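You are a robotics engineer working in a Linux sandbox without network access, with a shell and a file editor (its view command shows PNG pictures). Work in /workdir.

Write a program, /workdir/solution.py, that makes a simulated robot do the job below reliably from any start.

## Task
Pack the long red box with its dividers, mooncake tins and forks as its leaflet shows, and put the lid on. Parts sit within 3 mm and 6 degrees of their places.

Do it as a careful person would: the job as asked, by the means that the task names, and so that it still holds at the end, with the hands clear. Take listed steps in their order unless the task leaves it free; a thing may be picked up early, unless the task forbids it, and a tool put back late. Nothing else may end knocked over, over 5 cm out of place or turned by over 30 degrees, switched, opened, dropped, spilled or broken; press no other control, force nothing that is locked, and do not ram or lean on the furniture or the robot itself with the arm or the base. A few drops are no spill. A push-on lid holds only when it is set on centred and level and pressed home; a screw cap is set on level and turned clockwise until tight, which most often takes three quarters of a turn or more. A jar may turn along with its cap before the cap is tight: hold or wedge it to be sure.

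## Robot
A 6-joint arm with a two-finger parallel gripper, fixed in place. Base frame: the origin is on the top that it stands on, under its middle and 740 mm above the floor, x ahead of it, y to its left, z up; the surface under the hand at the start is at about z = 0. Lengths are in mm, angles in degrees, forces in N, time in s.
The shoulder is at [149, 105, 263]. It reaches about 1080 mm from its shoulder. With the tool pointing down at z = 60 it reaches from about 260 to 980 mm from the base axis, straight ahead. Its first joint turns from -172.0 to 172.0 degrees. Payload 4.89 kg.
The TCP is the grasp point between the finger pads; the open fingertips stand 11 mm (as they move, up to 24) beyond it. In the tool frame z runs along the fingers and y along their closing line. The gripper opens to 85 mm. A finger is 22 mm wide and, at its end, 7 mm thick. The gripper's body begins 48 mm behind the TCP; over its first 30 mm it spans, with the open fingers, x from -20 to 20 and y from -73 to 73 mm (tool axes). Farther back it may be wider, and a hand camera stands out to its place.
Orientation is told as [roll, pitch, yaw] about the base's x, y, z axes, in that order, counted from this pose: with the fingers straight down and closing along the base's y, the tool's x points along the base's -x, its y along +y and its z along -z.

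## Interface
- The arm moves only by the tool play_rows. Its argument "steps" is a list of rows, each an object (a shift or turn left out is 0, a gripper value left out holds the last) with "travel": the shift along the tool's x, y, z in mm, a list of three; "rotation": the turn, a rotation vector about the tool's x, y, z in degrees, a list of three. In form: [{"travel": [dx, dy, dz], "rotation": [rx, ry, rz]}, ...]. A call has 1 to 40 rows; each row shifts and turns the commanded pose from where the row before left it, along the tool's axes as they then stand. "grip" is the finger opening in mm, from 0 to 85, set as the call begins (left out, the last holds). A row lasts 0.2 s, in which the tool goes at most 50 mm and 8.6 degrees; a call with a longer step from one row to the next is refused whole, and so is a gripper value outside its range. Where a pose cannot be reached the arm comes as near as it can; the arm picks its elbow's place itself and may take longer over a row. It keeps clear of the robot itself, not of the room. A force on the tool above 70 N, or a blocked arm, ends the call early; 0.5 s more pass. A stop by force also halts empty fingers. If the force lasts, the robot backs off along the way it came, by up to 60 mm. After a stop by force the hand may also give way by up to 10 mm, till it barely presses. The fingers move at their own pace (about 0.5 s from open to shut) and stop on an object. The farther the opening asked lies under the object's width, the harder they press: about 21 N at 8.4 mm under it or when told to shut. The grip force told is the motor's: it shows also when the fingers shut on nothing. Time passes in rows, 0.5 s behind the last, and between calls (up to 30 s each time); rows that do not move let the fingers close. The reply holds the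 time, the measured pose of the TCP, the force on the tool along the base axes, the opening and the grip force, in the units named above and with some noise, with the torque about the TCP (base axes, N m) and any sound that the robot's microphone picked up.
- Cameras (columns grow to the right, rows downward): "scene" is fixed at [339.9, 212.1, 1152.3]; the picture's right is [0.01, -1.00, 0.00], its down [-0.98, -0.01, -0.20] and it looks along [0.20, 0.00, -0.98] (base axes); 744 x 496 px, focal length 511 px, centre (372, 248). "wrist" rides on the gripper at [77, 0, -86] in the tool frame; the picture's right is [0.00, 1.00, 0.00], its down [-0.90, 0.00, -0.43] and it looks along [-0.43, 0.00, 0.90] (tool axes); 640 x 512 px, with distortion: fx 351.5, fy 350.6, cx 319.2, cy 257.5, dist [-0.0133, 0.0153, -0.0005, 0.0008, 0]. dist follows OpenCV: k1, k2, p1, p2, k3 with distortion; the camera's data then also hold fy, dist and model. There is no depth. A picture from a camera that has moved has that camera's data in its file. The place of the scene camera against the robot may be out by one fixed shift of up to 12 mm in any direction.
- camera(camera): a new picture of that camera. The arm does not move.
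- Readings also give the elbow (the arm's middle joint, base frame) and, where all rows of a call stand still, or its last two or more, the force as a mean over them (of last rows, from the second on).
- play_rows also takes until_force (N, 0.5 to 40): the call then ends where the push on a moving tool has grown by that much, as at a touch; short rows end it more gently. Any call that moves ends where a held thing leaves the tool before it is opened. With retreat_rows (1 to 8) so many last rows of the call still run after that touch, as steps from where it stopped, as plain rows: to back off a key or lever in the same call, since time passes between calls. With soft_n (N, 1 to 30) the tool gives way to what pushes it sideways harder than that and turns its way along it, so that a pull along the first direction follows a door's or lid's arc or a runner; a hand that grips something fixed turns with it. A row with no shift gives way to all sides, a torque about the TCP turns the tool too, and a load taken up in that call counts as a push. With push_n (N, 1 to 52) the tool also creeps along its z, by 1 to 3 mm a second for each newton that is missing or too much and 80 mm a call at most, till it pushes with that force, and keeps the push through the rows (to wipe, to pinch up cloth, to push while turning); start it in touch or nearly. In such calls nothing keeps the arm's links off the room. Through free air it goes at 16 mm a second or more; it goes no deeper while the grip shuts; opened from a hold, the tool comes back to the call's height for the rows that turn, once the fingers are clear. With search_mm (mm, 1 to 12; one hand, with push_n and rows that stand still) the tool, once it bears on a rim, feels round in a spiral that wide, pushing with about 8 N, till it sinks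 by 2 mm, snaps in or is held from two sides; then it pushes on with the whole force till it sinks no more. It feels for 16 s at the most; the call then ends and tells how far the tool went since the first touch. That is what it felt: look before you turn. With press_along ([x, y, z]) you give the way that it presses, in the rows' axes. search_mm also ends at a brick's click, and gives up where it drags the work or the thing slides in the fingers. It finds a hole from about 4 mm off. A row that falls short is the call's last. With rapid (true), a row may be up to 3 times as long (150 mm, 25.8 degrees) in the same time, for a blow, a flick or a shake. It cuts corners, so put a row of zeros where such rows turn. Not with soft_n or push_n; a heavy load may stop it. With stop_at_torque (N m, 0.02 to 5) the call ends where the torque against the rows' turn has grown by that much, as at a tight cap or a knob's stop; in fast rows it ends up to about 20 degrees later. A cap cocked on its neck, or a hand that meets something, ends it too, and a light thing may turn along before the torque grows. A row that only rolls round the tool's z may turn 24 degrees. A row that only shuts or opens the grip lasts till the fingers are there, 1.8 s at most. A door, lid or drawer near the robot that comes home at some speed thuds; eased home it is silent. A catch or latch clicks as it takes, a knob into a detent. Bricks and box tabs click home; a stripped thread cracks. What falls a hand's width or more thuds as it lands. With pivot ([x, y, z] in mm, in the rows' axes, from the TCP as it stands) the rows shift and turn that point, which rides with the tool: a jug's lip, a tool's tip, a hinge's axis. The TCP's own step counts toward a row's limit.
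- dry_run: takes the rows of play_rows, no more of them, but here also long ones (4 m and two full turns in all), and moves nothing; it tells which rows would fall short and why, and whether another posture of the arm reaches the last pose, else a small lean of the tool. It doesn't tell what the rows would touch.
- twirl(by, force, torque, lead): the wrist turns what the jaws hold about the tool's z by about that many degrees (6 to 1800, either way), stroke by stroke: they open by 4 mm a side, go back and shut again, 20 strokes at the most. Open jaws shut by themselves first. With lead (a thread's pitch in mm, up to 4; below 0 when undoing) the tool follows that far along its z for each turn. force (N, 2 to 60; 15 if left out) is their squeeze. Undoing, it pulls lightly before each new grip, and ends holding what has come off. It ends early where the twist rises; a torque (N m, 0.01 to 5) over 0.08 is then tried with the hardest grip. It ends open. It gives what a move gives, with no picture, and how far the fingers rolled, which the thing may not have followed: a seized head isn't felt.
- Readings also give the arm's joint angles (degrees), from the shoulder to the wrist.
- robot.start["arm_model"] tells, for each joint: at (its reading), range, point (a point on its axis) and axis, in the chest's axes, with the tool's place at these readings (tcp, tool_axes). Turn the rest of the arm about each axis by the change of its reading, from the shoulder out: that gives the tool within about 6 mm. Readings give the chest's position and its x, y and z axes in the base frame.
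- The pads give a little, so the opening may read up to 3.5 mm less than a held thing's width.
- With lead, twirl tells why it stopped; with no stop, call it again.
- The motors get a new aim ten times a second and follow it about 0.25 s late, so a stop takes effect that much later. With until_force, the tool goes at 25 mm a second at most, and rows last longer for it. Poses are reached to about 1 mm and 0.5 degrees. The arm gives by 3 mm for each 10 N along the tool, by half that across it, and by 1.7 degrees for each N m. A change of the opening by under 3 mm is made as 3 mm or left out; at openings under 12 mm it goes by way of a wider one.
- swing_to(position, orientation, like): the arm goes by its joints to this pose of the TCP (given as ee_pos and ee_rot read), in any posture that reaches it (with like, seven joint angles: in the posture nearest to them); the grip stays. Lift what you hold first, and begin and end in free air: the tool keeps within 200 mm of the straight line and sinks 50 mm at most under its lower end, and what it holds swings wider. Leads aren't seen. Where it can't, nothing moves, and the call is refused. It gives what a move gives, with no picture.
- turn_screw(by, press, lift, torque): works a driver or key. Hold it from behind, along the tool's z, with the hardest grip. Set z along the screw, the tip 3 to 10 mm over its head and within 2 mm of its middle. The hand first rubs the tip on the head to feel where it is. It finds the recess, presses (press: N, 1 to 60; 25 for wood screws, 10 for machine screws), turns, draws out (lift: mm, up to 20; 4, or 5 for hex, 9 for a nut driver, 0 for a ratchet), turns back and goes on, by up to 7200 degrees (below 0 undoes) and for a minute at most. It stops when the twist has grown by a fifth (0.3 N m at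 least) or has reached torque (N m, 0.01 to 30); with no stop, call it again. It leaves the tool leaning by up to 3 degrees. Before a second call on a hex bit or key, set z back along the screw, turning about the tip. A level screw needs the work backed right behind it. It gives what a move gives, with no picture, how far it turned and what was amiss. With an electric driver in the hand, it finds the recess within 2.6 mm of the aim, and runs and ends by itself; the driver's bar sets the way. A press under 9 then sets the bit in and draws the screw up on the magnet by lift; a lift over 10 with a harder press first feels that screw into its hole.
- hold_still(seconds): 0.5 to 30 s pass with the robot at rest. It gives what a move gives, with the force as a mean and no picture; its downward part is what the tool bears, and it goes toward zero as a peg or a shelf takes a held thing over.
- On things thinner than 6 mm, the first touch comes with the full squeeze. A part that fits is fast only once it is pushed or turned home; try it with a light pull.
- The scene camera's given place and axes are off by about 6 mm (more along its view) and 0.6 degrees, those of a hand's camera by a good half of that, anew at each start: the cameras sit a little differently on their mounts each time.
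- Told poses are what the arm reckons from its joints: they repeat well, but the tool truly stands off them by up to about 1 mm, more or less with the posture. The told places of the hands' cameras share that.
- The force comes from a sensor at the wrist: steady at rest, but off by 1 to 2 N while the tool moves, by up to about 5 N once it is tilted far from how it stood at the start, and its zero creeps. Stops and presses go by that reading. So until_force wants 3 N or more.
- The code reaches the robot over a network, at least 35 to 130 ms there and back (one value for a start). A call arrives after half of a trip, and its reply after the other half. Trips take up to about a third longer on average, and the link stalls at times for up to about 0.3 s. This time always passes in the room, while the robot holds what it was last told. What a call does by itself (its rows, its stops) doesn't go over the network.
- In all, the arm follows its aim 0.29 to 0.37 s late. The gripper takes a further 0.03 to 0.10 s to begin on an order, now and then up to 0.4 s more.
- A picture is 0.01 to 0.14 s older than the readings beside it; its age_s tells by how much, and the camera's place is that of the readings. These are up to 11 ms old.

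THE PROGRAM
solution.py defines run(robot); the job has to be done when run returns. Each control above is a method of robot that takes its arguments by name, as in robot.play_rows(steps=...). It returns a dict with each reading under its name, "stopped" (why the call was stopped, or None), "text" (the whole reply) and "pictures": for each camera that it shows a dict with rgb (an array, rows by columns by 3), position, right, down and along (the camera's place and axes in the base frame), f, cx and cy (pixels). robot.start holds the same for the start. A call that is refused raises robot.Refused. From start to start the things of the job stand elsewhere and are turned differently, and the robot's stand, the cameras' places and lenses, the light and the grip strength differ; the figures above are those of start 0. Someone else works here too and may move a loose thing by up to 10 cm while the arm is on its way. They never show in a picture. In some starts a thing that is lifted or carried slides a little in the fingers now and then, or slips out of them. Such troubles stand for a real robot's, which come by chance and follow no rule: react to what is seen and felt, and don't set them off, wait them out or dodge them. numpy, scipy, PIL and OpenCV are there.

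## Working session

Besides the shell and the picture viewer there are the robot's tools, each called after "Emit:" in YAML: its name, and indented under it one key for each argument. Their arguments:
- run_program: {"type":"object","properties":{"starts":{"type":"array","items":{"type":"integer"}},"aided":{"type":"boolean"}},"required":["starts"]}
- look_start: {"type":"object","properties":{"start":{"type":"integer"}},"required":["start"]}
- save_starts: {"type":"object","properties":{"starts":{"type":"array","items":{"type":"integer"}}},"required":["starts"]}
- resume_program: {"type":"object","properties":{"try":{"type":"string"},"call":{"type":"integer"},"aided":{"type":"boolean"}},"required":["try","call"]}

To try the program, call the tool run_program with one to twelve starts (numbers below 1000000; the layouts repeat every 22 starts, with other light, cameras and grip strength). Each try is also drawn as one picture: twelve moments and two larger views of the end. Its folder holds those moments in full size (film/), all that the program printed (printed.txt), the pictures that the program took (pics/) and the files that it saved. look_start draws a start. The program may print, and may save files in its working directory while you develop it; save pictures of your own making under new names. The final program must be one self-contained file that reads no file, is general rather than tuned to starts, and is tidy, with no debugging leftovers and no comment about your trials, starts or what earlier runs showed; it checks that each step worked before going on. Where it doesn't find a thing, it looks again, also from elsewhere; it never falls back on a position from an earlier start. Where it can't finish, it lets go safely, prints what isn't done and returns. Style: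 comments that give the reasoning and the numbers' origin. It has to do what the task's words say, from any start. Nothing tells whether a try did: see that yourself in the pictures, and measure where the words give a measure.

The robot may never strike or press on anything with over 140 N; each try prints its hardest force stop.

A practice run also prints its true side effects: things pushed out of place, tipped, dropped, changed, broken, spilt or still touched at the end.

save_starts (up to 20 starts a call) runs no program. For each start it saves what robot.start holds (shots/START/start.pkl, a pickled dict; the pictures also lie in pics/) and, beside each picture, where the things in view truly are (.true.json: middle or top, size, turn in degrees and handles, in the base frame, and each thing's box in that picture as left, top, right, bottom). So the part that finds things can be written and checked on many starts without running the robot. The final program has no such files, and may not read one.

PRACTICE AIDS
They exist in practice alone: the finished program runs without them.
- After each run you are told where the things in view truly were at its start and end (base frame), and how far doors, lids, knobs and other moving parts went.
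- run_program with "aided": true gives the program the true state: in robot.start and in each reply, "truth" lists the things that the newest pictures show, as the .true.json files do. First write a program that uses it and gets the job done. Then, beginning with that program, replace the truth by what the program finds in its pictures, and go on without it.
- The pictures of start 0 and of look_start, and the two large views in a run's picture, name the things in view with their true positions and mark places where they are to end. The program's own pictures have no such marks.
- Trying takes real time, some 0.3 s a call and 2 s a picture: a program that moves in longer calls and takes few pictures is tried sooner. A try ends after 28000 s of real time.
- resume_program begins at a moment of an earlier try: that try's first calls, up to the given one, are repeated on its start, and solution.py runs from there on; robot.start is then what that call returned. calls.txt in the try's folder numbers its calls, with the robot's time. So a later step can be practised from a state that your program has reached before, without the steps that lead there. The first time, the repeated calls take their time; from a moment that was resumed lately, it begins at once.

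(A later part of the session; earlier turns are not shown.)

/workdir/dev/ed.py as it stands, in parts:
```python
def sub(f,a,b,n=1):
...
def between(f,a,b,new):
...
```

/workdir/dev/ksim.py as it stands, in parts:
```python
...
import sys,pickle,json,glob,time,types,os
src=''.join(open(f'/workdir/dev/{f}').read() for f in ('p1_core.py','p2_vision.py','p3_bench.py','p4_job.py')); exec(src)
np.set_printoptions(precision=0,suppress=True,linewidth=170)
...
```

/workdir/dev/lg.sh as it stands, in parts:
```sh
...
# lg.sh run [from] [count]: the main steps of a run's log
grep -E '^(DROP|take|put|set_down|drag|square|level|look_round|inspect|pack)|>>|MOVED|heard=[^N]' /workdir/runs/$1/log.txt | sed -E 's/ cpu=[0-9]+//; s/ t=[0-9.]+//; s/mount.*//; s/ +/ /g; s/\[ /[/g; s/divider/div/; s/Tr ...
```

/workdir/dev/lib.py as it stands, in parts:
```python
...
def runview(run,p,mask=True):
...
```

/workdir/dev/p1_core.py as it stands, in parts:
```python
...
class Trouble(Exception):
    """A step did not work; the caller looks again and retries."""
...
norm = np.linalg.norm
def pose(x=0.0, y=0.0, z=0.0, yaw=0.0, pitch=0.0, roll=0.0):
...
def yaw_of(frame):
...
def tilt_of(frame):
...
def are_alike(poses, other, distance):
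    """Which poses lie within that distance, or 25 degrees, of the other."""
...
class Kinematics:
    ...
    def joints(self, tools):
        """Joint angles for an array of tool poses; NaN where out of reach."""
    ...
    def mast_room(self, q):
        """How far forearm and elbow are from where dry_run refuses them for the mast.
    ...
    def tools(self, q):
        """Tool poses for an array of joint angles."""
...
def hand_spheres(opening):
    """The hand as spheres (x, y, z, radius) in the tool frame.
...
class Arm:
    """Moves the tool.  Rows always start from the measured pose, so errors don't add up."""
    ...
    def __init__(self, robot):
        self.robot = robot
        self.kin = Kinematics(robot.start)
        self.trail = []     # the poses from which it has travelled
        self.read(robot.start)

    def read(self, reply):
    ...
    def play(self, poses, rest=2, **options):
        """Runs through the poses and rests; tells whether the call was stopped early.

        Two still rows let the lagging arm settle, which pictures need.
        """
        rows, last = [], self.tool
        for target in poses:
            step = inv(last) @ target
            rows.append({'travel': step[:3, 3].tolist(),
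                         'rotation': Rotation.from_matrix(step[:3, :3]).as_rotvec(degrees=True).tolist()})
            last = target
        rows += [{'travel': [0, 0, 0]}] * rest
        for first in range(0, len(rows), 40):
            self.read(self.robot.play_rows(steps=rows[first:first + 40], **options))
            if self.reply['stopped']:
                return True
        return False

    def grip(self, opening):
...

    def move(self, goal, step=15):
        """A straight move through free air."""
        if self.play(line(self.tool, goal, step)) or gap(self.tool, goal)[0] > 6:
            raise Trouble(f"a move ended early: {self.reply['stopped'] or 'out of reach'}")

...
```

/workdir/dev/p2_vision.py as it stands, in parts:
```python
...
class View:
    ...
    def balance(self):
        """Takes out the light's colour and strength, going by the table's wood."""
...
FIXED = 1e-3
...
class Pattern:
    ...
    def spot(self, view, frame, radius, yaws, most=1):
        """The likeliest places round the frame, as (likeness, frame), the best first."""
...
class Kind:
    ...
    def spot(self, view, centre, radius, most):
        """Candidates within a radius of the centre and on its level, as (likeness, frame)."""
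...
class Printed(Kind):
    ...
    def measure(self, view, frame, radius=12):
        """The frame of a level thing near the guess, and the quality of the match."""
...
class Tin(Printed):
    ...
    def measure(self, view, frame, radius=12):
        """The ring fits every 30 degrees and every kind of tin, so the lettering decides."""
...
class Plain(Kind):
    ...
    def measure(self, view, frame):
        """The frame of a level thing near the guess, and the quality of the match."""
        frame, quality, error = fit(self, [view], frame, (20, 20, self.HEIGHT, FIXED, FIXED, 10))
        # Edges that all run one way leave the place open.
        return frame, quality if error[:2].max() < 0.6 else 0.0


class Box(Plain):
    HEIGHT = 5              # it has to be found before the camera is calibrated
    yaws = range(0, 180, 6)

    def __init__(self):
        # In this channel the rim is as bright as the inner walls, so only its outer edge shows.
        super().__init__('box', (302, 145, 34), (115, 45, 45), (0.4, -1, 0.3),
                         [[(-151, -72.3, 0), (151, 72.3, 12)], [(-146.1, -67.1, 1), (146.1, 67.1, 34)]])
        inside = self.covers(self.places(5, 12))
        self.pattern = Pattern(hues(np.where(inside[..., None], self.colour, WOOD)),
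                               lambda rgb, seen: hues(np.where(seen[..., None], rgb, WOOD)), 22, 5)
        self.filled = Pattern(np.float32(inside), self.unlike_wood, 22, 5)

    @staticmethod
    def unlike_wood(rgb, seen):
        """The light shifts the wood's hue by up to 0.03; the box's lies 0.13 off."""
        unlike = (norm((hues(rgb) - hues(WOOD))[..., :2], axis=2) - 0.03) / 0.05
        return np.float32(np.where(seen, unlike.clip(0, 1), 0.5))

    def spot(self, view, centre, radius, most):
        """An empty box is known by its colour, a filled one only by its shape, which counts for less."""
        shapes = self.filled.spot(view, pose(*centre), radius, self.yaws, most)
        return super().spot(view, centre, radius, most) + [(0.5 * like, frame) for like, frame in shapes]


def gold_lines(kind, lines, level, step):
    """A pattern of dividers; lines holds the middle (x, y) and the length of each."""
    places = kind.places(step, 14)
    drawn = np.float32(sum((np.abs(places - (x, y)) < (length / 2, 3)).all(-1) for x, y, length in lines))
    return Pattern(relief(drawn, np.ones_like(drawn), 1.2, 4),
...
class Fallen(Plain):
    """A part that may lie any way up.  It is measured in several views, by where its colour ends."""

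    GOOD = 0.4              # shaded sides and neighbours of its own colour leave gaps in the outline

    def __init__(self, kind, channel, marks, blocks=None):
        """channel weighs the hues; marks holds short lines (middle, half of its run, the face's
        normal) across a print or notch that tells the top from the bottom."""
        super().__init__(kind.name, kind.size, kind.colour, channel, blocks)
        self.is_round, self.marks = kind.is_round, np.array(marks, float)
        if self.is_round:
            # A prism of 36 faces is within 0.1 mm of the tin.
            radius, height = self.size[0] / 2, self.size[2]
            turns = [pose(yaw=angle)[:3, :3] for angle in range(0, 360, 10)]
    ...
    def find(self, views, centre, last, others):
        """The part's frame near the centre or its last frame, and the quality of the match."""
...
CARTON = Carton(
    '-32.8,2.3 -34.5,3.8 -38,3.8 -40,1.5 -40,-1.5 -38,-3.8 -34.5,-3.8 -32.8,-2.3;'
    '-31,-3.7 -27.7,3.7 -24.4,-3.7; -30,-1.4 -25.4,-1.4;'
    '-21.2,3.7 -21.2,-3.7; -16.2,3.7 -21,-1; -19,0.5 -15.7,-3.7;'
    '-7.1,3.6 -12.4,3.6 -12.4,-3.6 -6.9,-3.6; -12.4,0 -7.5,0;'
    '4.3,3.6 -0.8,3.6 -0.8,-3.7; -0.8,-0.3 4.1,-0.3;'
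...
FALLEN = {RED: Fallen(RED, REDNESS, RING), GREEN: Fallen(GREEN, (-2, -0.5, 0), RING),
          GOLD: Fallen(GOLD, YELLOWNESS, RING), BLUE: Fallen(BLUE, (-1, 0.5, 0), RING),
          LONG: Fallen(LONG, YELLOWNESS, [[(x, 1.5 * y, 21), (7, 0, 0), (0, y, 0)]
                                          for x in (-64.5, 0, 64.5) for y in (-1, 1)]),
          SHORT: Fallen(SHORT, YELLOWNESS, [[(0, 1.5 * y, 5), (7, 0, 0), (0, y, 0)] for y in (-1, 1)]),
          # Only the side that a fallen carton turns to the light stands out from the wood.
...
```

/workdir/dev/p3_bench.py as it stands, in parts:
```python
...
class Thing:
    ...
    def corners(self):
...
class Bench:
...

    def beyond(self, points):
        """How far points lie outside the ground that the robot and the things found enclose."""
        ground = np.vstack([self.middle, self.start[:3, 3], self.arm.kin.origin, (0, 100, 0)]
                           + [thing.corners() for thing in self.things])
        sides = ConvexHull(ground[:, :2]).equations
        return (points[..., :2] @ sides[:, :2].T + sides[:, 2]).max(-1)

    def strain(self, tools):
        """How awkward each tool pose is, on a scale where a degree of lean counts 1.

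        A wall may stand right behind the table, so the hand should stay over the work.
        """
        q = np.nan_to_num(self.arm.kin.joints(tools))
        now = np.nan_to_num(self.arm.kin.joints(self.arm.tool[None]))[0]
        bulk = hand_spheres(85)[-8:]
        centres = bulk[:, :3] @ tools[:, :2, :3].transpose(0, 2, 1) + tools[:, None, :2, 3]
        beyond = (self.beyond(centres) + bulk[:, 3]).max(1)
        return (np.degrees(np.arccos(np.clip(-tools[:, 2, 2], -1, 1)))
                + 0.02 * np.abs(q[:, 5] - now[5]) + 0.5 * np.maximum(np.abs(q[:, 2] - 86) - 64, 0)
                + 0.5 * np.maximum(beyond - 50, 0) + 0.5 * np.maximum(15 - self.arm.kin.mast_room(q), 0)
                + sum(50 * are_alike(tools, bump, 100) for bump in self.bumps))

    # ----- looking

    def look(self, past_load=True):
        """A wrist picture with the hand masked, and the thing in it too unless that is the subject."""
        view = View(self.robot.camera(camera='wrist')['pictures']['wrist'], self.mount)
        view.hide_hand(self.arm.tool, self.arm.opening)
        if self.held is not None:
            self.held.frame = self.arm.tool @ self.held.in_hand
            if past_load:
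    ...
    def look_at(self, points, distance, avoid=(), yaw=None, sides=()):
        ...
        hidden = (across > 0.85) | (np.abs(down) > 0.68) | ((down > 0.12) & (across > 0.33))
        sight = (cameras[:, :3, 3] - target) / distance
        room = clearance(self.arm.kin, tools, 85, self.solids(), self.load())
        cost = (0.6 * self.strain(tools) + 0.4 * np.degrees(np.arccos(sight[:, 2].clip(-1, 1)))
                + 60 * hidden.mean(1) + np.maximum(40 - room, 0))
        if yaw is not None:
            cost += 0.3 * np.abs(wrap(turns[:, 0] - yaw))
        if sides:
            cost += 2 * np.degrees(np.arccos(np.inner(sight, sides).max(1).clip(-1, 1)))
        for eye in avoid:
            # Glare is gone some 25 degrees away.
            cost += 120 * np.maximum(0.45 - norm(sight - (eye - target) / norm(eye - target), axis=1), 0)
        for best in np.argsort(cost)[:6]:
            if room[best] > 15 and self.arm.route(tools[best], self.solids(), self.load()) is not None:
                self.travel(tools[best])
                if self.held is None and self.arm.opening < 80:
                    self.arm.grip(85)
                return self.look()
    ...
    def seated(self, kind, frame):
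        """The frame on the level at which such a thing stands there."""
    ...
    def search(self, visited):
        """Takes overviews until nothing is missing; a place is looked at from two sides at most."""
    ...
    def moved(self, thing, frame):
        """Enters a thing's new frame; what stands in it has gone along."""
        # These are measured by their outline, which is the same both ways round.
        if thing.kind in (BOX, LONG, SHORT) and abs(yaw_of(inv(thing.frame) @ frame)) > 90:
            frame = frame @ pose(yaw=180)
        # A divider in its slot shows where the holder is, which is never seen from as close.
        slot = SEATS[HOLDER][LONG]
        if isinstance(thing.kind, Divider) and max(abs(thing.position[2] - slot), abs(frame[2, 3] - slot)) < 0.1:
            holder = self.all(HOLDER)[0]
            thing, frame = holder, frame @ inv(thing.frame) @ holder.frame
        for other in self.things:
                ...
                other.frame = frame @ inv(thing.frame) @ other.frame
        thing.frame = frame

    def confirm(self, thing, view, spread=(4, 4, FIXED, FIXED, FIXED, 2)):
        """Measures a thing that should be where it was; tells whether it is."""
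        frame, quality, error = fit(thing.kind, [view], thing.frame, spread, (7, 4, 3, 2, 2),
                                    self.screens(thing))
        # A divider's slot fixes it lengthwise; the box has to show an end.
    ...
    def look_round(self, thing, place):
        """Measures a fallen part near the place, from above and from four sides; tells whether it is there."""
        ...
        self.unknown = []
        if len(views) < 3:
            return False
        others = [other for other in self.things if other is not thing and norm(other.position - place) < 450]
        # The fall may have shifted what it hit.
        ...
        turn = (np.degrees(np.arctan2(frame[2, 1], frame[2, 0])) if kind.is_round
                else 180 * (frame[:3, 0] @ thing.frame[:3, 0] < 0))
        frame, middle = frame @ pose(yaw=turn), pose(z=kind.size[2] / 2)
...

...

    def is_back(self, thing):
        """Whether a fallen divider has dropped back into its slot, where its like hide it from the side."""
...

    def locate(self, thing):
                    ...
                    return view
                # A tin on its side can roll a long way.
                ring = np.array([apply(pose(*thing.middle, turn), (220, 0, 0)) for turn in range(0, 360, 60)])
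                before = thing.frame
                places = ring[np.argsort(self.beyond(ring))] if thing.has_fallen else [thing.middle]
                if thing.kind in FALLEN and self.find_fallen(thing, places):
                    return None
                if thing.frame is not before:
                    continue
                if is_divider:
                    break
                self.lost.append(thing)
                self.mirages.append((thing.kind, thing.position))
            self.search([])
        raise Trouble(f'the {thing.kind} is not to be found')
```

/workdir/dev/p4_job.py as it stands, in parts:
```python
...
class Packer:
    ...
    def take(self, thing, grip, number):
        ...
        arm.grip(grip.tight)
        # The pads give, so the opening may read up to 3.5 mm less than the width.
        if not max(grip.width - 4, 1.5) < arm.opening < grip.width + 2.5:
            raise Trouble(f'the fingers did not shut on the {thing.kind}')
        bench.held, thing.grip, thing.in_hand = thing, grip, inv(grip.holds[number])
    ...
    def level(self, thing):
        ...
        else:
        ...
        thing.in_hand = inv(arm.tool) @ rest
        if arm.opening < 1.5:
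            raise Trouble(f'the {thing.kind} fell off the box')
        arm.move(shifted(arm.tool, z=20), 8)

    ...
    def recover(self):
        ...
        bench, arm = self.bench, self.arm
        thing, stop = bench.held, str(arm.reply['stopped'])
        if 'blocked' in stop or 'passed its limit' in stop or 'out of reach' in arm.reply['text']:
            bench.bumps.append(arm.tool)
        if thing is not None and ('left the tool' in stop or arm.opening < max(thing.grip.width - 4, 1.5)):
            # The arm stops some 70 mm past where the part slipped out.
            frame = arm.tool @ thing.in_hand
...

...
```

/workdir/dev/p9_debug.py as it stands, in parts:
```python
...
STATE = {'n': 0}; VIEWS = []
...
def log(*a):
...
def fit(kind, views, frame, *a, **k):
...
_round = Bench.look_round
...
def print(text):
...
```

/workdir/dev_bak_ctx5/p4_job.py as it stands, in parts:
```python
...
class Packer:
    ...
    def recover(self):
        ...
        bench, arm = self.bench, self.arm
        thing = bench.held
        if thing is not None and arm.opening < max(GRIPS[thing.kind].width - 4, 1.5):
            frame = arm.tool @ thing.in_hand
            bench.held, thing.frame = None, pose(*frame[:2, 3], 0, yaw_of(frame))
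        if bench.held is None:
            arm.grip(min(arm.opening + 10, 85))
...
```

```bash
cd /workdir; diff -rq dev dev_bak_ctx9; cat dev/e.sh dev/ed.py; grep -n "bumps\|look_round\|find_fallen\|\.beyond(" dev/p[1-49]*.py dev/ksim.py | cut -c1-150
```

```text
Only in dev: fq.py
#!/bin/bash
cd /workdir/dev; python - < /tmp/e.py && ./build.sh $1
def sub(f,a,b,n=1):
    s=open(f).read(); assert s.count(a)>=1,(f,a); assert n==0 or s.count(a)==n,(f,a,s.count(a)); open(f,'w').write(s.replace(a,b))
def between(f,a,b,new):
    s=open(f).read(); i=s.index(a); j=s.index(b,i) if b else len(s); open(f,'w').write(s[:i]+new+s[j:])
dev/p3_bench.py:69:        self.bumps = []             # tool poses at which the arm has met something unseen
dev/p3_bench.py:128:        beyond = (self.beyond(centres) + bulk[:, 3]).max(1)
dev/p3_bench.py:132:                + sum(50 * are_alike(tools, bump, 100) for bump in self.bumps))
dev/p3_bench.py:265:            if len(group) < 60 and self.beyond(middle) < (150 if middle[2] > 120 else 0):
dev/p3_bench.py:403:    def look_round(self, thing, place):
dev/p3_bench.py:438:    def find_fallen(self, thing, places):
dev/p3_bench.py:441:            if self.look_round(thing, place):
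dev/p3_bench.py:444:                    self.look_round(thing, thing.middle)
dev/p3_bench.py:468:        if thing.has_fallen and self.find_fallen(thing, [thing.middle]):
dev/p3_bench.py:480:                places = ring[np.argsort(self.beyond(ring))] if thing.has_fallen else [thing.middle]
dev/p3_bench.py:481:                if thing.kind in FALLEN and self.find_fallen(thing, places):
dev/p4_job.py:527:            bench.bumps.append(arm.tool)
dev/p9_debug.py:61:_round = Bench.look_round
dev/p9_debug.py:62:def look_round(self, thing, place):
dev/p9_debug.py:64:    log(f"look_round #{STATE['n']} {place} -> {r} {thing.kind} middle {thing.middle} tilt {tilt_of(thing.frame):.0f} yaw {yaw_of(th
dev/p9_debug.py:66:Bench.look_round = look_round
```

```bash
cd /workdir/dev; cat > /tmp/e.py <<'E'
from ed import *
# --- bumps are remembered by the arm, whichever step they happen in
sub('p1_core.py','''        self.trail = []     # the poses from which it has travelled
''','''        self.trail = []     # the poses from which it has travelled
        self.bumps = []     # and those at which it has met something unseen
''')
sub('p1_core.py','''            if self.reply['stopped']:
                return True
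''','''            stop = self.reply['stopped']
            if stop:
                self.bumps += [self.tool] * ('blocked' in stop or 'passed its limit' in stop)
                return True
''')
sub('p3_bench.py','''        self.bumps = []             # tool poses at which the arm has met something unseen
''','')
sub('p4_job.py','''        thing, stop = bench.held, str(arm.reply['stopped'])
        if 'blocked' in stop or 'passed its limit' in stop or 'out of reach' in arm.reply['text']:
            bench.bumps.append(arm.tool)
        if thing is not None and ('left the tool' in stop or arm.opening < max(thing.grip.width - 4, 1.5)):
''','''        thing = bench.held
        if 'out of reach' in arm.reply['text']:
            arm.bumps.append(arm.tool)
        if thing is not None and ('left the tool' in str(arm.reply['stopped']) or not arm.holds(thing.grip.width)):
''')
# --- an empty hand is told from a light grip
sub('p1_core.py','''    def move(self, goal, step=15):
''','''    def holds(self, width):
        """Whether the fingers bear on something so wide.

        The pads give, so the opening may read up to 3.5 mm less.  A light grip doesn't shut that
        far even on nothing, so the force, 3 N or more with a hold, has to show too.
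        """
        return self.opening > max(width - 4, 1.5) and self.reply['grip_force'] > 1.5

    def move(self, goal, step=15):
''')
sub('p4_job.py','''        # The pads give, so the opening may read up to 3.5 mm less than the width.
        if not max(grip.width - 4, 1.5) < arm.opening < grip.width + 2.5:
''','''        if not arm.holds(grip.width) or arm.opening > grip.width + 2.5:
''')
sub('p4_job.py','''        if arm.opening < 1.5:
            raise Trouble(f'the {thing.kind} fell off''','''        if not arm.holds(thing.grip.width):
            raise Trouble(f'the {thing.kind} fell off''')
# --- the hand stays over the work
between('p3_bench.py','    def beyond(self, points):','    # ----- looking','''    def beyond(self, points):
        """How far points lie outside the ground that the robot and the things found enclose."""
        ground = np.vstack([self.middle, self.start[:3, 3], self.arm.kin.origin, (0, 100, 0)]
                           + [np.vstack([thing.corners(), thing.origin[:3, 3]]) for thing in self.things])
        sides = ConvexHull(ground[:, :2]).equations
        return (points[..., :2] @ sides[:, :2].T + sides[:, 2]).max(-1)

    def overhang(self, tools):
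        """How far the hand's body stands out past that ground, where there may be a wall."""
        bulk = hand_spheres(85)[-8:]
        centres = bulk[:, :3] @ tools[:, :2, :3].transpose(0, 2, 1) + tools[:, None, :2, 3]
        return (self.beyond(centres) + bulk[:, 3]).max(1)

    def strain(self, tools):
        """How awkward each tool pose is, on a scale where a degree of lean counts 1."""
        q = np.nan_to_num(self.arm.kin.joints(tools))
        now = np.nan_to_num(self.arm.kin.joints(self.arm.tool[None]))[0]
        return (np.degrees(np.arccos(np.clip(-tools[:, 2, 2], -1, 1)))
                + 0.02 * np.abs(q[:, 5] - now[5]) + 0.5 * np.maximum(np.abs(q[:, 2] - 86) - 64, 0)
                + 0.5 * np.maximum(self.overhang(tools) - 50, 0) + 0.5 * np.maximum(15 - self.arm.kin.mast_room(q), 0)
                + sum(50 * are_alike(tools, bump, 100) for bump in self.arm.bumps))

''')
sub('p3_bench.py','''            cost += 2 * np.degrees(np.arccos(np.inner(sight, sides).max(1).clip(-1, 1)))
''','''            # No side is worth taking the hand far off the work for.
            cost += (2 * np.degrees(np.arccos(np.inner(sight, sides).max(1).clip(-1, 1)))
                     + 2 * np.maximum(self.overhang(tools) - 100, 0))
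''')
# --- the search for a fallen part
sub('p2_vision.py','''    GOOD = 0.4              # shaded sides and neighbours of its own colour leave gaps in the outline
''','''    GOOD = 0.4              # shaded sides and neighbours of its own colour leave gaps in the outline
    SURE = 0.65             # more than the leaflet's pictures and edges can fake
''')
sub('p3_bench.py','''    def look_round(self, thing, place):
        """Measures a fallen part near the place, from above and from four sides; tells whether it is there."""
''','''    def look_round(self, thing, place, last):
        """Looks for a fallen part near the place or its last frame, from above and from four sides.

        Returns its frame and the quality of the match.
        """
''')
sub('p3_bench.py','''        if len(views) < 3:
            return False
''','''        if len(views) < 3:
            return last, 0
''')
sub('p3_bench.py','''                thing.frame = frame
                return True
        frame, quality = FALLEN[kind].find([view.balance() for view in views], place, thing.frame, others)
        if quality < Fallen.GOOD:
            return False
''','''                return frame, 1
        frame, quality = FALLEN[kind].find([view.balance() for view in views], place, last, others)
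        # A true match is good to 5 mm, so it doesn't reach deeper into the table than that.
        if Thing(kind, frame).corners()[:, 2].min() < -6:
            return last, 0
''')
sub('p3_bench.py','''frame[:3, 0] @ thing.frame[:3, 0] < 0''','''frame[:3, 0] @ last[:3, 0] < 0''')
between('p3_bench.py','''        thing.frame = frame
        return True

    def find_fallen''','    def is_back','''        return frame, quality

    def find_fallen(self, thing, places):
        """Looks for a fallen part round the places; tells whether it lies other than it should stand."""
        found = []
        for place in places:
            frame, quality = self.look_round(thing, place, thing.frame)
            middle = Thing(thing.kind, frame).middle
            # Views that are aimed at it measure it better, and show up a false match.
            if quality > Fallen.GOOD and norm((middle - place)[:2]) > 90:
                frame, quality = self.look_round(thing, middle, frame)
            found.append((frame, quality))
            if quality > Fallen.SURE:
                break
        frame, quality = max(found, key=lambda each: each[1])
        if quality < Fallen.GOOD:
            return False
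        seat = self.seated(thing.kind, frame)
        thing.has_fallen = tilt_of(frame) > 6 or abs(frame[2, 3] - seat[2, 3]) > 4
        thing.frame = frame if thing.has_fallen else seat
        return thing.has_fallen

    def all_over(self, place):
        """Places that cover the rest of the ground, the nearest first; a look round reaches 200 mm."""
        steps = 240 * np.array([(i + j / 2, 0.87 * j, 0) for i in range(-5, 6) for j in range(-4, 5) if i or j])
        places = place + steps[np.argsort(norm(steps, axis=1))]
        outside, inward = self.beyond(places), self.middle - places * (1, 1, 0)
        # Those just off the ground are drawn back onto its edge.
        places += inward * (np.maximum(outside, 0) / norm(inward, axis=1))[:, None]
        return places[outside < 140]

''')
between('p3_bench.py','''                # A tin on its side can roll a long way.''',None,'''                before = thing.frame
                # A tin on its side can roll a long way.
                places = self.all_over(thing.middle) if thing.has_fallen else [thing.middle]
                if thing.kind in FALLEN and self.find_fallen(thing, places):
                    return None
                if thing.frame is not before:
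                    continue
                if is_divider:
                    break
                self.lost.append(thing)
                self.mirages.append((thing.kind, thing.position))
            try:
                self.search([])
            except Trouble:
                # What stands nowhere lies somewhere, so the next search starts over on that footing.
                self.lost, thing.has_fallen = [], thing.kind in FALLEN
                raise
        raise Trouble(f'the {thing.kind} is not to be found')
''')
between('p9_debug.py','def look_round(','Bench.look_round = look_round','''def look_round(self, thing, place, last):
    r = _round(self, thing, place, last); t = Thing(thing.kind, r[0])
    log(f"look_round #{STATE['n']} {place} -> {r[1] > .4} {thing.kind} middle {t.middle} tilt {tilt_of(t.frame):.0f} yaw {yaw_of(t.frame):.0f} q={r[1]:.2f} cpu={time.process_time():.0f}")
    return r
_holds = Arm.holds
def holds(self, width):
    r = _holds(self, width)
    if width in (24, 38) or not r: log(f"  >> holds {width}: {r} open {self.opening} force {self.reply['grip_force']}")
    return r
Arm.holds = holds
''')
E
./e.sh; sed -n '/    def locate/,$p' p3_bench.py; awk 'length>120' p[1-4]*.py | wc -l
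```

```text
2496 ../solution.py
    def locate(self, thing):
        """Measures a thing and returns the view, or None if it has fallen and doesn't stand.

        If it isn't near its last place, the table is searched.
        """
        is_divider = isinstance(thing.kind, Divider)
        if thing.has_fallen and is_divider and tilt_of(thing.frame) == 0 and self.is_back(thing):
            thing.frame, thing.has_fallen = thing.origin, False
        if thing.has_fallen and self.find_fallen(thing, [thing.middle]):
            return None
        for _ in range(3):
            if thing not in self.lost:
                # A divider that lies flat can pass for one that stands.
                view = None if thing.has_fallen and is_divider else self.close_look(thing)
                if view is not None:
                    thing.has_fallen = False
                    return view
                before = thing.frame
                # A tin on its side can roll a long way.
                places = self.all_over(thing.middle) if thing.has_fallen else [thing.middle]
                if thing.kind in FALLEN and self.find_fallen(thing, places):
                    return None
                if thing.frame is not before:
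                    continue
                if is_divider:
                    break
                self.lost.append(thing)
                self.mirages.append((thing.kind, thing.position))
            try:
                self.search([])
            except Trouble:
                # What stands nowhere lies somewhere, so the next search starts over on that footing.
                self.lost, thing.has_fallen = [], thing.kind in FALLEN
                raise
        raise Trouble(f'the {thing.kind} is not to be found')
0
```

```bash
cd /workdir/dev; sed -i 's|places += inward \* (np.maximum(outside, 0) / norm(inward, axis=1))\[:, None\]|places += inward * (np.maximum(outside, 0) / (norm(inward, axis=1) + 1))[:, None]|' p3_bench.py; ./res.sh ../runs/044_start92/state386.pkl "C.frame = pose(190, -520, 0, 40); C.has_fallen = True; P.pack(C, CONTENTS[-1][1]); print('placed')"
```

```text
2496 ../solution.py
```

Emit:
resume_program:
  try: "043_start92"
  call: 427

```text
start 92: the program ran to its end; ended at 2191 s after 377 calls; force stops 0; side effects: none; picture: runs/047_start92/film.png
truly, at the start (base frame, mm): long red box middle [396.0, -155.0, 17.0], turned 7.0 degrees; long gold divider middle [190.0, -375.0, 18.0], turned -87.0 degrees; short gold divider middle [152.0, -302.0, 18.0], turned -87.0 degrees; short gold divider middle [158.0, -452.0, 18.0], turned -87.0 degrees; short gold divider middle [123.0, -453.0, 18.0], turned -87.0 degrees; fork carton middle [45.0, -398.0, 19.0], turned -9.0 degrees; red mooncake tin middle [665.0, -465.0, 21.0], turned -116.0 degrees; red mooncake tin middle [648.0, -237.0, 21.0], turned 2.0 degrees; gold mooncake tin middle [743.0, -71.0, 21.0], turned -147.0 degrees; gold mooncake tin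 middle [789.0, -369.0, 21.0], turned -41.0 degrees; green mooncake tin middle [514.0, -316.0, 21.0], turned -114.0 degrees; green mooncake tin middle [757.0, -459.0, 21.0], turned 61.0 degrees; blue mooncake tin middle [939.0, -368.0, 21.0], turned -101.0 degrees; blue mooncake tin middle [699.0, -580.0, 21.0], turned -2.0 degrees; long red lid middle [398.0, -449.0, 32.0], turned 177.0 degrees
truly, at the end (base frame, mm): long red box middle [397.0, -156.0, 17.0], turned 7.0 degrees; long gold divider middle [381.0, -158.0, 19.0], turned 7.0 degrees; short gold divider middle [318.0, -165.0, 19.0], turned -83.0 degrees; short gold divider middle [381.0, -157.0, 19.0], turned 97.0 degrees; short gold divider middle [445.0, -151.0, 19.0], turned 97.0 degrees; fork carton middle [475.0, -183.0, 67.0], turned 87.0 degrees; red mooncake tin middle [472.0, -113.0, 27.0], turned 7.0 degrees; red mooncake tin middle [289.0, -202.0, 27.0], turned 7.0 degrees; gold mooncake tin middle [353.0, -195.0, 27.0], turned 7.0 degrees; gold mooncake tin middle [409.0, -121.0, 27.0], turned 7.0 degrees; green mooncake tin middle [417.0, -187.0, 27.0], turned 7.0 degrees; green mooncake tin middle [345.0, -128.0, 27.0], turned 8.0 degrees; blue mooncake tin middle [281.0, -137.0, 27.0], turned 7.0 degrees; blue mooncake tin middle [480.0, -181.0, 27.0], turned 7.0 degrees; long red lid middle [398.0, -449.0, 32.0], turned 177.0 degrees
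Trying again: the fork carton cannot be reached
Trying again: the fingers did not shut on the fork carton
Trying again: a move ended early: out of reach
Trying again: a move ended early: stopped in row 3: the held thing left the tool; the commanded pose is now th
Trying again: a move ended early: out of reach
Trying again: the fingers did not shut on the fork carton
Trying again: a move ended early: out of reach
Trying again: a move ended early: out of reach
Trying again: a move ended early: out of reach
Not done: the fork carton could not be put in its place. Still to pack: fork carton, lid.
```

```bash
cd /workdir/dev; grep -v -E 'camera wrist|fit\[(refine|<genexpr>|afloat|<listcomp>|confirm)|^locate|TROUBLE' ../runs/047_start92/log.txt | sed -E 's/ cpu=[0-9]+//; s/ +/ /g; s/fork carton/C/' | cut -c1-230 | head -90
```

```text
 #2 camera scene p2
pack #2 t=944.8 C mount [ 2.7 3. -2.2 0. 0.1 -0.2]
look_round #13 [ 190. -520. 19.] -> True C middle [ 199.1 -631.3 84.7] tilt 28 yaw 3 q=0.41
look_round #23 [ 199.1 -631.3 84.7] -> True C middle [ 199.2 -631.6 84.5] tilt 30 yaw 3 q=0.41
drag #23 t=1008.0 C at [ 198.7 -622.1 68.1] yaw 3.0 FALLEN tilt 30
 >> Trying again: the C cannot be reached
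recover #23 t=1008.0 open 84.7 at [ 226.9 -584.3 215.3]
look_round #35 [ 199.2 -631.6 84.5] -> False C middle [ 24.7 -465.7 68.2] tilt 128 yaw -33 q=0.34
look_round #53 [ 445.2 -578.9 84.5] -> False C middle [ 211.1 -623.7 94.9] tilt 9 yaw 2 q=0.30
look_round #63 [ 79.2 -422.8 84.5] -> False C middle [ -9.2 -318.3 36.1] tilt 11 yaw 90 q=0.38
look_round #73 [ 319.2 -422.8 84.5] -> False C middle [ 443.2 -306.7 39.9] tilt 81 yaw -3 q=0.32
look_round #83 [ 555.9 -417.9 84.5] -> True C middle [ 628. -283.2 11.9] tilt 90 yaw 44 q=0.99
look_round #93 [ 628. -283.2 11.9] -> True C middle [ 628. -282.9 11.8] tilt 90 yaw 44 q=0.96
take #93 t=1260.1 C at [ 641.1 -296.6 11.7] yaw 43.6 FALLEN tilt 90 edges hold [-48. -18.9 19. ] yaw -0 lean 90 tool lean 1
 >> holds 38: False open 36.0 force 0.1
 >> Trying again: the fingers did not shut on the C
recover #101 t=1300.6 open 36.0 at [ 593.4 -316.1 30.1]
look_round #114 [ 628. -282.9 11.8] -> True C middle [ 662.8 -209.1 11.7] tilt 90 yaw 44 q=0.97
take #114 t=1328.5 C at [ 649.7 -195.3 11.6] yaw 43.6 FALLEN tilt 90 edges hold [-48. 18.9 19. ] yaw 0 lean 90 tool lean 0
 >> holds 38: True open 37.1 force 5.4
set_down #123 t=1370.3 C open 37.1 to [ 474.9 -185.2 52.1] tilt 20
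 #125 play_rows t=1383.2 pos=[523.1, -197.3, 75.3] open=37.7 F=[1.6, 2.0, 3.2] stopped=stopped in row 13: FORCE heard=None []
 #126 play_rows t=1384.4 pos=[523.1, -196.9, 75.3] open=37.7 F=[0.7, 1.7, 3.0] stopped=stopped in row 3: FORCE heard=None []
look_round #140 [ 474.9 -178.7 70. ] -> True C middle [ 474.3 -204.6 63.9] tilt 38 yaw 173 q=0.49
take #140 t=1409.0 C at [ 475.8 -192.9 49. ] yaw 172.7 FALLEN tilt 38 plain hold [ 0. -0. 49.1] yaw 180 lean 0 tool lean 38
 >> holds 24: True open 24.1 force 6.9
 >> Trying again: a move ended early: out of reach
recover #148 t=1455.5 open 22.0 at [ 472.2 -222.6 119.6]
 >> holds 24: False open 22.0 force 0.0
look_round #162 [ 413.6 -219.6 19. ] -> True C middle [ 475.8 -192.8 63.9] tilt 40 yaw 173 q=0.57
take #162 t=1483.7 C at [ 474.1 -204.8 49.3] yaw 172.9 FALLEN tilt 40 plain hold [24. -0. 49.1] yaw 180 lean 0 tool lean 40
 >> holds 24: True open 22.9 force 5.2
set_down #171 t=1532.1 C open 21.2 to [ 528. -306.4 0. ] tilt 0
look_round #195 [ 528. -306.4 19. ] -> True C middle [ 478.6 -172.4 65.9] tilt 2 yaw -8 q=0.61
look_round #205 [ 478.6 -172.4 65.9] -> True C middle [ 474.9 -196.3 68.5] tilt 69 yaw -8 q=0.55
take #205 t=1618.8 C at [ 472.5 -213.9 61.6] yaw -7.7 FALLEN tilt 69 plain hold [-4.7 -8.3 44.5] yaw -0 lean 23 tool lean 49
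 >> holds 24: True open 25.2 force 15.9
 #214 play_rows t=1666.0 pos=[472.5, -175.0, 100.7] open=21.5 F=[-1.2, 0.5, -1.5] stopped=stopped in row 3: the held thing left the tool; the commanded pose is now the measured one heard=None []
 >> Trying again: a move ended early: stopped in row 3: the held thing left the tool; the commanded pose is now the measured one
recover #214 t=1666.0 open 21.5 at [ 472.5 -175. 100.7]
look_round #228 [ 407.9 -243.1 19. ] -> True C middle [ 475. -193.1 64.1] tilt 41 yaw -5 q=0.52
take #228 t=1692.8 C at [ 473.8 -205.5 49.7] yaw -5.4 FALLEN tilt 41 plain hold [-12. 0. 49.1] yaw 0 lean 0 tool lean 41
 >> holds 24: True open 23.2 force 5.9
 >> Trying again: a move ended early: out of reach
recover #237 t=1741.2 open 21.2 at [ 464.5 -172.4 118.7]
 >> holds 24: False open 21.2 force 0.1
look_round #251 [ 409.1 -236.3 19. ] -> True C middle [ 475.2 -192. 68.7] tilt 109 yaw -6 q=0.55
take #251 t=1767.4 C at [ 473.4 -210. 74.7] yaw -5.5 FALLEN tilt 109 edges hold [ 45.6 -19.9 19. ] yaw -6 lean 90 tool lean 19
 >> holds 38: False open 36.0 force 0.0
 >> Trying again: the fingers did not shut on the C
recover #259 t=1807.5 open 36.0 at [ 521. -189.5 87.5]
look_round #272 [ 475.2 -192. 68.7] -> True C middle [ 475.6 -184.8 64.1] tilt 41 yaw -2 q=0.49
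take #272 t=1831.7 C at [ 475.1 -197.4 49.8] yaw -2.2 FALLEN tilt 41 plain hold [-36. 0. 49.1] yaw 0 lean 0 tool lean 41
 >> holds 24: True open 22.9 force 5.4
 >> Trying again: a move ended early: out of reach
recover #281 t=1879.8 open 21.2 at [ 439.4 -163.9 118.4]
 >> holds 24: False open 21.2 force 0.0
look_round #295 [ 410.4 -230. 19. ] -> True C middle [ 475.9 -180.1 64. ] tilt 41 yaw -3 q=0.57
take #295 t=1906.5 C at [ 475.2 -192.5 49.6] yaw -2.7 FALLEN tilt 41 plain hold [-24. 0. 49.1] yaw 180 lean 0 tool lean 41
 >> holds 24: True open 23.5 force 6.2
set_down #304 t=1959.5 C open 22.0 to [ 527.9 -306. 0. ] tilt 0
look_round #329 [ 527.9 -306. 19. ] -> True C middle [ 476.8 -162.2 65. ] tilt 9 yaw -3 q=0.64
look_round #339 [ 476.8 -162.2 65. ] -> True C middle [ 474.8 -191.2 63.6] tilt 38 yaw -3 q=0.54
take #339 t=2057.6 C at [ 475.5 -179.4 48.7] yaw -3.1 FALLEN tilt 38 plain hold [12. 0. 49.1] yaw 0 lean 0 tool lean 38
 >> holds 24: True open 23.2 force 7.2
 >> Trying again: a move ended early: out of reach
recover #348 t=2105.3 open 21.2 at [ 485.3 -210.5 119.3]
 >> holds 24: False open 21.2 force 0.1
look_round #362 [ 413.3 -208.1 19. ] -> True C middle [ 475.7 -181.5 64. ] tilt 39 yaw -3 q=0.68
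take #362 t=2133.1 C at [ 475.1 -193.5 49.2] yaw -2.8 FALLEN tilt 39 plain hold [-12. 0. 49.1] yaw 0 lean 0 tool lean 39
 >> holds 24: True open 23.2 force 6.2
 >> Trying again: a move ended early: out of reach
recover #371 t=2181.1 open 21.2 at [ 463.7 -161.7 118.9]
 >> holds 24: False open 21.2 force 0.1
recover #374 t=2185.9 open 31.3 at [ 465. -136.9 150.1]
 >> Not done: the C could not be put in its place. Still to pack: fork carton, lid.
end
```

```bash
cd /workdir/dev; sed -n '/^class Pattern/,/^class Plain/p' p2_vision.py; grep -n -B12 'look_round #140' ../runs/047_start92/log.txt | grep camera
```

```text
class Pattern:
    """A template for searching a level plane; features turns a plan view into its like."""

    def __init__(self, template, features, level, step):
        self.template, self.features, self.level, self.step = template, features, level, step

    def spot(self, view, frame, radius, yaws, most=1):
        """The likeliest places round the frame, as (likeness, frame), the best first."""
        shape = self.template.shape[1::-1]
        corner = np.array(shape) // 2
        count = int(radius / self.step + norm(corner))
        plan = self.features(*view.plan(frame @ pose(z=self.level), (count, count), self.step))
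        hits = []
        for yaw in yaws:
            turned = cv2.warpAffine(plan, cv2.getRotationMatrix2D((count, count), yaw, 1),
                                    plan.shape[:2], borderMode=cv2.BORDER_REPLICATE)
            # Likeness is 1 for the same pattern at the same contrast, so faint ones don't count.
            spread = (cv2.blur(turned ** 2, shape) - cv2.blur(turned, shape) ** 2
                      + self.template.var((0, 1)))[corner[1]:-corner[1], corner[0]:-corner[0]]
            likeness = (cv2.matchTemplate(turned, self.template, cv2.TM_CCOEFF)
                        * 2 / (np.atleast_3d(spread).sum(2) * np.prod(shape)))
            x, y = np.meshgrid(*[np.arange(c - count, count - c + 1) * self.step for c in corner])
            likeness[np.hypot(x, y) > radius] = -1
            for _ in range(most):
                _, best, _, (column, row) = cv2.minMaxLoc(likeness)
                cv2.circle(likeness, (column, row), int(corner[1]), -1, -1)
                hits.append((best, frame @ pose(yaw=yaw) @ pose(x[row, column], y[row, column])))
        kept = []
        for hit in sorted(hits, key=lambda hit: -hit[0]):
            if len(kept) < most and not any(
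                    (np.abs(inv(other) @ hit[1])[:2, 3] < corner * self.step).all() for _, other in kept):
                kept.append(hit)
        return kept


class Kind:
    """A kind of thing: its size and colour, and how it is searched for."""

    is_round = False
    STILL_THERE = 0.55      # where a thing is expected, a match that glare has halved will do

    def __init__(self, name, size, colour):
        self.name, self.size, self.colour = name, np.array(size, float), np.float32(colour)

    def __str__(self):
        return self.name

    def places(self, step, margin):
        """A grid in the thing's xy plane, out to a margin round it."""
        count = np.ceil((self.size[:2] / 2 + margin) / step)
        return np.dstack(np.meshgrid(*[np.arange(-n, n + 1) * step for n in count]))

    def covers(self, places, margin=0.0):
        if self.is_round:
            return norm(places[..., :2], axis=-1) < self.size[0] / 2 + margin
        return (np.abs(places[..., :2]) < self.size[:2] / 2 + margin).all(-1)

    def spot(self, view, centre, radius, most):
        """Candidates within a radius of the centre and on its level, as (likeness, frame)."""
        return self.pattern.spot(view, pose(*centre), radius, self.yaws, most)

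    def corners(self):
        if self.is_round:
            angle = np.radians(np.arange(0, 360, 30))
            outline = np.column_stack([np.cos(angle), np.sin(angle)]) * self.size[:2] / 2
        else:
            outline = rectangle(*self.size[:2] / 2)[:4]
        return np.array([(x, y, z) for x, y in outline for z in (0, self.size[2])])

    def solid(self, frame):
        return Solid(frame, self.size, self.is_round)


class Printed(Kind):
    """A thing that is measured by the print on its top."""

    GOOD = 0.65             # correlation with the print; other things stay under 0.55
    yaws = range(0, 360, 6)
    turns = [turn + nudge for turn in (0, 180) for nudge in range(-9, 10, 3)]

    def __init__(self, name, size, colour, ink, lines, detail, bare=0):
        """lines holds (width, polylines); detail is the step at which the print is sampled;
        bare is the radius of a middle part that is left out."""
        super().__init__(name, size, colour)
        self.contrast, self.lines, self.detail = np.float32(ink) - self.colour, lines, detail
        places = self.places(detail, 0)
        self.print = self.inked(places)
        self.face = self.covers(places, -1.2) & (norm(places, axis=-1) >= bare)
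        self.points = np.dstack([places, np.full(self.face.shape, self.size[2])])
        places = self.places(2.5 * detail, -2)
        self.pattern = Pattern(relief(self.inked(places), self.covers(places), 1.2, 3),
                               lambda rgb, seen: relief(self.inkiness(rgb), seen, 0.8, 3),
                               self.size[2], 2.5 * detail)

    def inked(self, places):
        """How much ink each place bears; drawn eight times as fine, for true line widths."""
        step = (places[0, 1, 0] - places[0, 0, 0]) / 8
        canvas = np.zeros(np.array(places.shape[:2]) * 8, np.uint8)
        for width, polylines in self.lines:
            curves = [np.int32(np.round((curve - places[0, 0]) / step + 3.5)) for curve in polylines]
            cv2.polylines(canvas, curves, False, 1, max(1, round(width / step) - 1))
        return cv2.resize(np.float32(canvas), places.shape[1::-1], interpolation=cv2.INTER_AREA)

    def inkiness(self, rgb):
        return rgb @ self.contrast / (self.contrast @ self.contrast)

    def evidence(self, view, frame, reach, screens=()):
        """Compares the picture with the print, both blurred to match the reach (pixels)."""
        top = frame @ pose(z=self.size[2])
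        rgb, seen = view.plan(top, np.array(self.face.shape[::-1]) // 2, self.detail)
        seen &= self.face
        if seen.sum() < 0.15 * self.face.sum():
            return NO_EVIDENCE
        pixel = view.pixel_size(top[:3, 3]) / self.detail
        sigma = max(0.4 * reach * pixel, 0.7)
        found = relief(self.inkiness(rgb), seen, sigma, sigma + 5)
        wanted = relief(blur(self.print, pixel), seen, sigma, sigma + 5)
        seen = cv2.erode(np.uint8(seen), None) > 0
        slope = np.dstack(np.gradient((found + wanted) / 2, self.detail)[::-1])[seen]
        points, found, wanted = self.points[seen], found[seen], wanted[seen]
        # A point that rises moves across the plan view, away from the camera.
        ray = points - apply(inv(frame), view.eye)
        normals = np.column_stack([slope, -(slope * ray[:, :2]).sum(1) / ray[:, 2]])
        quality = found @ wanted / (norm(found) * norm(wanted) + 1e-6)
        # Blurred neighbours tell the same, so they share their weight.
        return points, normals / sigma, (wanted - found) / sigma, quality

    def measure(self, view, frame, radius=12):
        """The frame of a level thing near the guess, and the quality of the match."""
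        frame = self.pattern.spot(view, frame, radius, self.turns)[0][1]
        return fit(self, [view], frame, reaches=(4, 3, 2, 2))[:2]

    def afloat(self, views, centre):
        """Frames of such things near the centre that show their print to the views, at any height."""
        for view in views[:3]:
            hits = [hit for level in (0, 16, 32, 48) for hit in self.spot(view, (*centre[:2], level), 200, 2)]
            for _, guess in sorted(hits, key=lambda hit: -hit[0])[:5]:
                frame, quality = self.measure(view, guess)
                if quality < 0.15:
                    continue
                frame = fit(self, [view], frame, (20, 20, 20, 8, 8, 10), (16, 12, 8, 5, 3))[0]
                # One view leaves the distance open.
                ray = apply(frame, (0, 0, self.size[2])) - view.eye
                frame = max((shifted(frame, *ray * step / ray[2]) for step in range(-30, 31, 3)),
                            key=lambda moved: sum(self.evidence(each, moved, 5)[3] for each in views))
                frame = fit(self, views, frame, (10, 10, 10, 20, 20, 10), (12, 8, 8, 5, 5, 3, 2))[0]
                if np.median([self.evidence(each, frame, 2)[3] for each in views]) > self.GOOD - 0.1:
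                    yield frame


class Tin(Printed):
    GOOD = 0.8              # a tin gives 0.85 to 0.99, the ring of another kind up to 0.7
    is_round = True
    yaws = 0, 45, 90, 135
    turns = range(0, 360, 10)

    def __init__(self, name, colour, ink, lettering):
        super().__init__(f'{name} tin', (51, 51, 42), colour, ink,
                         [(2.1, [scallops(21.1)]), (1.6, strokes(lettering))], 0.5)

    def has_hue(self, view, frame):
        """Whether the ground inside the ring has about this tin's hue, which glare leaves as it is."""
        ground = np.pad(scallops(16.5), ((0, 0), (0, 1)), constant_values=self.size[2])
        tint = np.median(view.at(apply(frame, [ground]))[0][0], 0)
        return tint.std() > 3 and np.corrcoef(tint, self.colour)[0, 1] > 0.5

    def spot(self, view, centre, radius, most):
        return [(likeness, frame) for likeness, frame in super().spot(view, centre, radius, 12)
                if likeness > 0.25 and self.has_hue(view, frame)][:most]

    def measure(self, view, frame, radius=12):
        """The ring fits every 30 degrees and every kind of tin, so the lettering decides."""
        frame = super().measure(view, frame, radius)[0]
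        rivals = [(tin, frame @ pose(yaw=turn))
                  for tin in TINS if tin.has_hue(view, frame) for turn in range(0, 360, 30)]
        tin, frame = max(rivals, key=lambda rival: rival[0].evidence(view, rival[1], 1)[3],
                         default=(None, frame))
        return fit(self, [view], frame, reaches=(2, 2))[:2] if tin is self else (frame, 0.0)


class Carton(Printed):
    """Wood grain passes for dark print, so the carton's print is told by its redness."""

    GOOD = 0.76             # the carton gives 0.83 or more, the grain up to 0.65

    def __init__(self, lettering):
        super().__init__('fork carton', (122, 24, 38), (235, 220, 185), (170, 60, 50),
                         [(0.8, [rectangle(58.4, 9.5)]), (1.6, strokes(lettering))], 0.5)
        # Scaled down, faint patterns sink into what counts as noise.
        self.pattern.features = lambda rgb, seen: relief(0.3 * self.inkiness(rgb), seen, 0.8, 3)

    def inkiness(self, rgb):
        redness = np.float32([1, -1.1, 0])
        return rgb @ redness / (self.contrast @ redness)


class Plain(Kind):
```

```bash
cd /workdir/dev; grep -E 'camera wrist|^look_round' ../runs/047_start92/log.txt | awk '/camera/{p=$4} /look_round/{print $2,p}' | tr '\n' ' '; cat > /tmp/a.py <<'E'
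exec(open('/workdir/dev/lib.py').read())
import re
run='047_start92'; pics=[]; cases={}
for l in open(f'/workdir/runs/{run}/log.txt'):
    m=re.search(r'camera \w+ p(\d+)',l)
    if m: pics.append(int(m[1]))
    m=re.match(r'look_round #(\d+)',l)
    if m: cases[int(m[1])]=pics[-5:]
print(len(glob.glob(f'/workdir/runs/{run}/pics/*.png')), pics[-1], cases[140])
E
python - < /tmp/a.py; ls ../runs/047_start92/pics | grep png | sort -n | head -5
```

```text
#13 p7 #23 p12 #35 p17 #53 p26 #63 p31 #73 p36 #83 p41 #93 p46 #114 p51 #140 p56 #162 p61 #195 p70 #205 p75 #228 p80 #251 p85 #272 p90 #295 p95 #329 p104 #339 p109 #362 p114 114 114 [52, 53, 54, 55, 56]
478_wrist.png
479_scene.png
482_wrist.png
484_wrist.png
486_wrist.png
```

```bash
cd /workdir/dev; python sv.py 5 0.56 047_start92:52,53,54,55,56,57,58,59,60,61; cat > /tmp/a.py <<'E'
exec(open('/workdir/dev/lib.py').read())
run='047_start92'; k=CARTON
for last in (56,61,80):
  views=[runview(run,p)[0] for p in range(last-4,last+1)]; centre=np.array([475,-183,70.])
  for view in views:
    hits = [hit for level in (0, 16, 32, 48) for hit in k.spot(view, (*centre[:2], level), 200, 2)]
    out=[]
    for lk, guess in sorted(hits, key=lambda hit: -hit[0])[:3]:
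        frame, quality = k.measure(view, guess)
        out.append(f'{lk:.2f} {guess[:3,3].round()} {yaw_of(guess):.0f} q{quality:.2f}')
    best=max((fit(k,[view],pose(475,y,48,yaw),(5,5,FIXED,FIXED,FIXED,5),(12,8,5,3,2))[:2] for yaw in (-3,177) for y in (-195,-189,-183,-177)),key=lambda f:f[1])
    print(last,' | '.join(out),'|| true',best[0][:3,3].round(),f'{best[1]:.2f}')
E
python - < /tmp/a.py | sed -E 's/ +/ /g'
```

```text
56 0.43 [ 349. -228. 0.] -174 q0.47 | 0.41 [ 355. -226. 16.] -174 q0.44 | 0.41 [495. -82. 0.] 6 q0.42 || true [ 476. -179. 48.] 0.22
56 0.47 [ 547. -165. 16.] -84 q0.40 | 0.47 [ 547. -167. 0.] -84 q0.43 | 0.46 [ 547. -164. 32.] -84 q0.34 || true [ 475. -183. 48.] 0.16
56 0.40 [445. -93. 0.] -174 q0.34 | 0.38 [ 543. -163. 0.] -84 q0.28 | 0.37 [ 402. -361. 16.] -6 q0.49 || true [ 474. -193. 48.] 0.34
56 0.39 [ 534. -114. 0.] 96 q0.35 | 0.38 [ 508. -127. 32.] 96 q0.28 | 0.38 [ 521. -120. 16.] 96 q0.31 || true [ 474. -193. 48.] 0.25
56 0.44 [ 330. -251. 16.] -174 q0.36 | 0.44 [ 379. -242. 32.] -174 q0.38 | 0.43 [ 371. -237. 16.] -174 q0.40 || true [ 475. -196. 48.] 0.25
61 0.43 [ 354. -228. 32.] -174 q0.42 | 0.42 [ 353. -229. 16.] -174 q0.44 | 0.42 [ 357. -228. 48.] -174 q0.40 || true [ 478. -185. 48.] 0.21
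61 0.44 [ 367. -231. 32.] -174 q0.44 | 0.43 [ 383. -229. 48.] -174 q0.41 | 0.42 [ 347. -232. 16.] 6 q0.46 || true [ 476. -190. 48.] 0.11
61 0.40 [299. -98. 0.] -174 q0.40 | 0.39 [ 542. -163. 0.] -84 q0.26 | 0.39 [309. -96. 16.] -174 q0.39 || true [ 474. -185. 48.] 0.29
61 0.43 [ 352. -229. 0.] -174 q0.32 | 0.42 [ 344. -228. 16.] 6 q0.27 | 0.40 [ 519. -146. 16.] -84 q0.40 || true [ 474. -199. 48.] 0.31
61 0.40 [ 343. -257. 16.] 6 q0.33 | 0.40 [ 395. -257. 48.] 6 q0.39 | 0.39 [ 528. -137. 16.] 96 q0.38 || true [ 475. -200. 48.] 0.33
80 0.40 [ 317. -236. 32.] -174 q0.45 | 0.40 [ 357. -232. 48.] -174 q0.43 | 0.40 [ 311. -235. 16.] -174 q0.45 || true [ 478. -185. 48.] 0.27
80 0.39 [ 512. -140. 0.] -84 q0.27 | 0.36 [ 375. -352. 48.] 0 q0.34 | 0.36 [ 518. -162. 32.] -84 q0.23 || true [ 478. -187. 48.] 0.14
80 0.36 [ 398. -365. 16.] -6 q0.49 | 0.35 [ 398. -346. 32.] 174 q0.46 | 0.35 [ 487. -370. 16.] -6 q0.46 || true [ 475. -198. 48.] 0.32
80 0.45 [ 343. -231. 16.] -174 q0.38 | 0.45 [ 338. -231. 32.] -174 q0.32 | 0.42 [ 350. -230. 0.] -174 q0.40 || true [ 475. -199. 48.] 0.31
80 0.39 [ 339. -280. 48.] -174 q0.29 | 0.39 [ 351. -270. 32.] 6 q0.32 | 0.39 [ 460. -257. 32.] -174 q0.31 || true [ 475. -200. 48.] 0.31
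```

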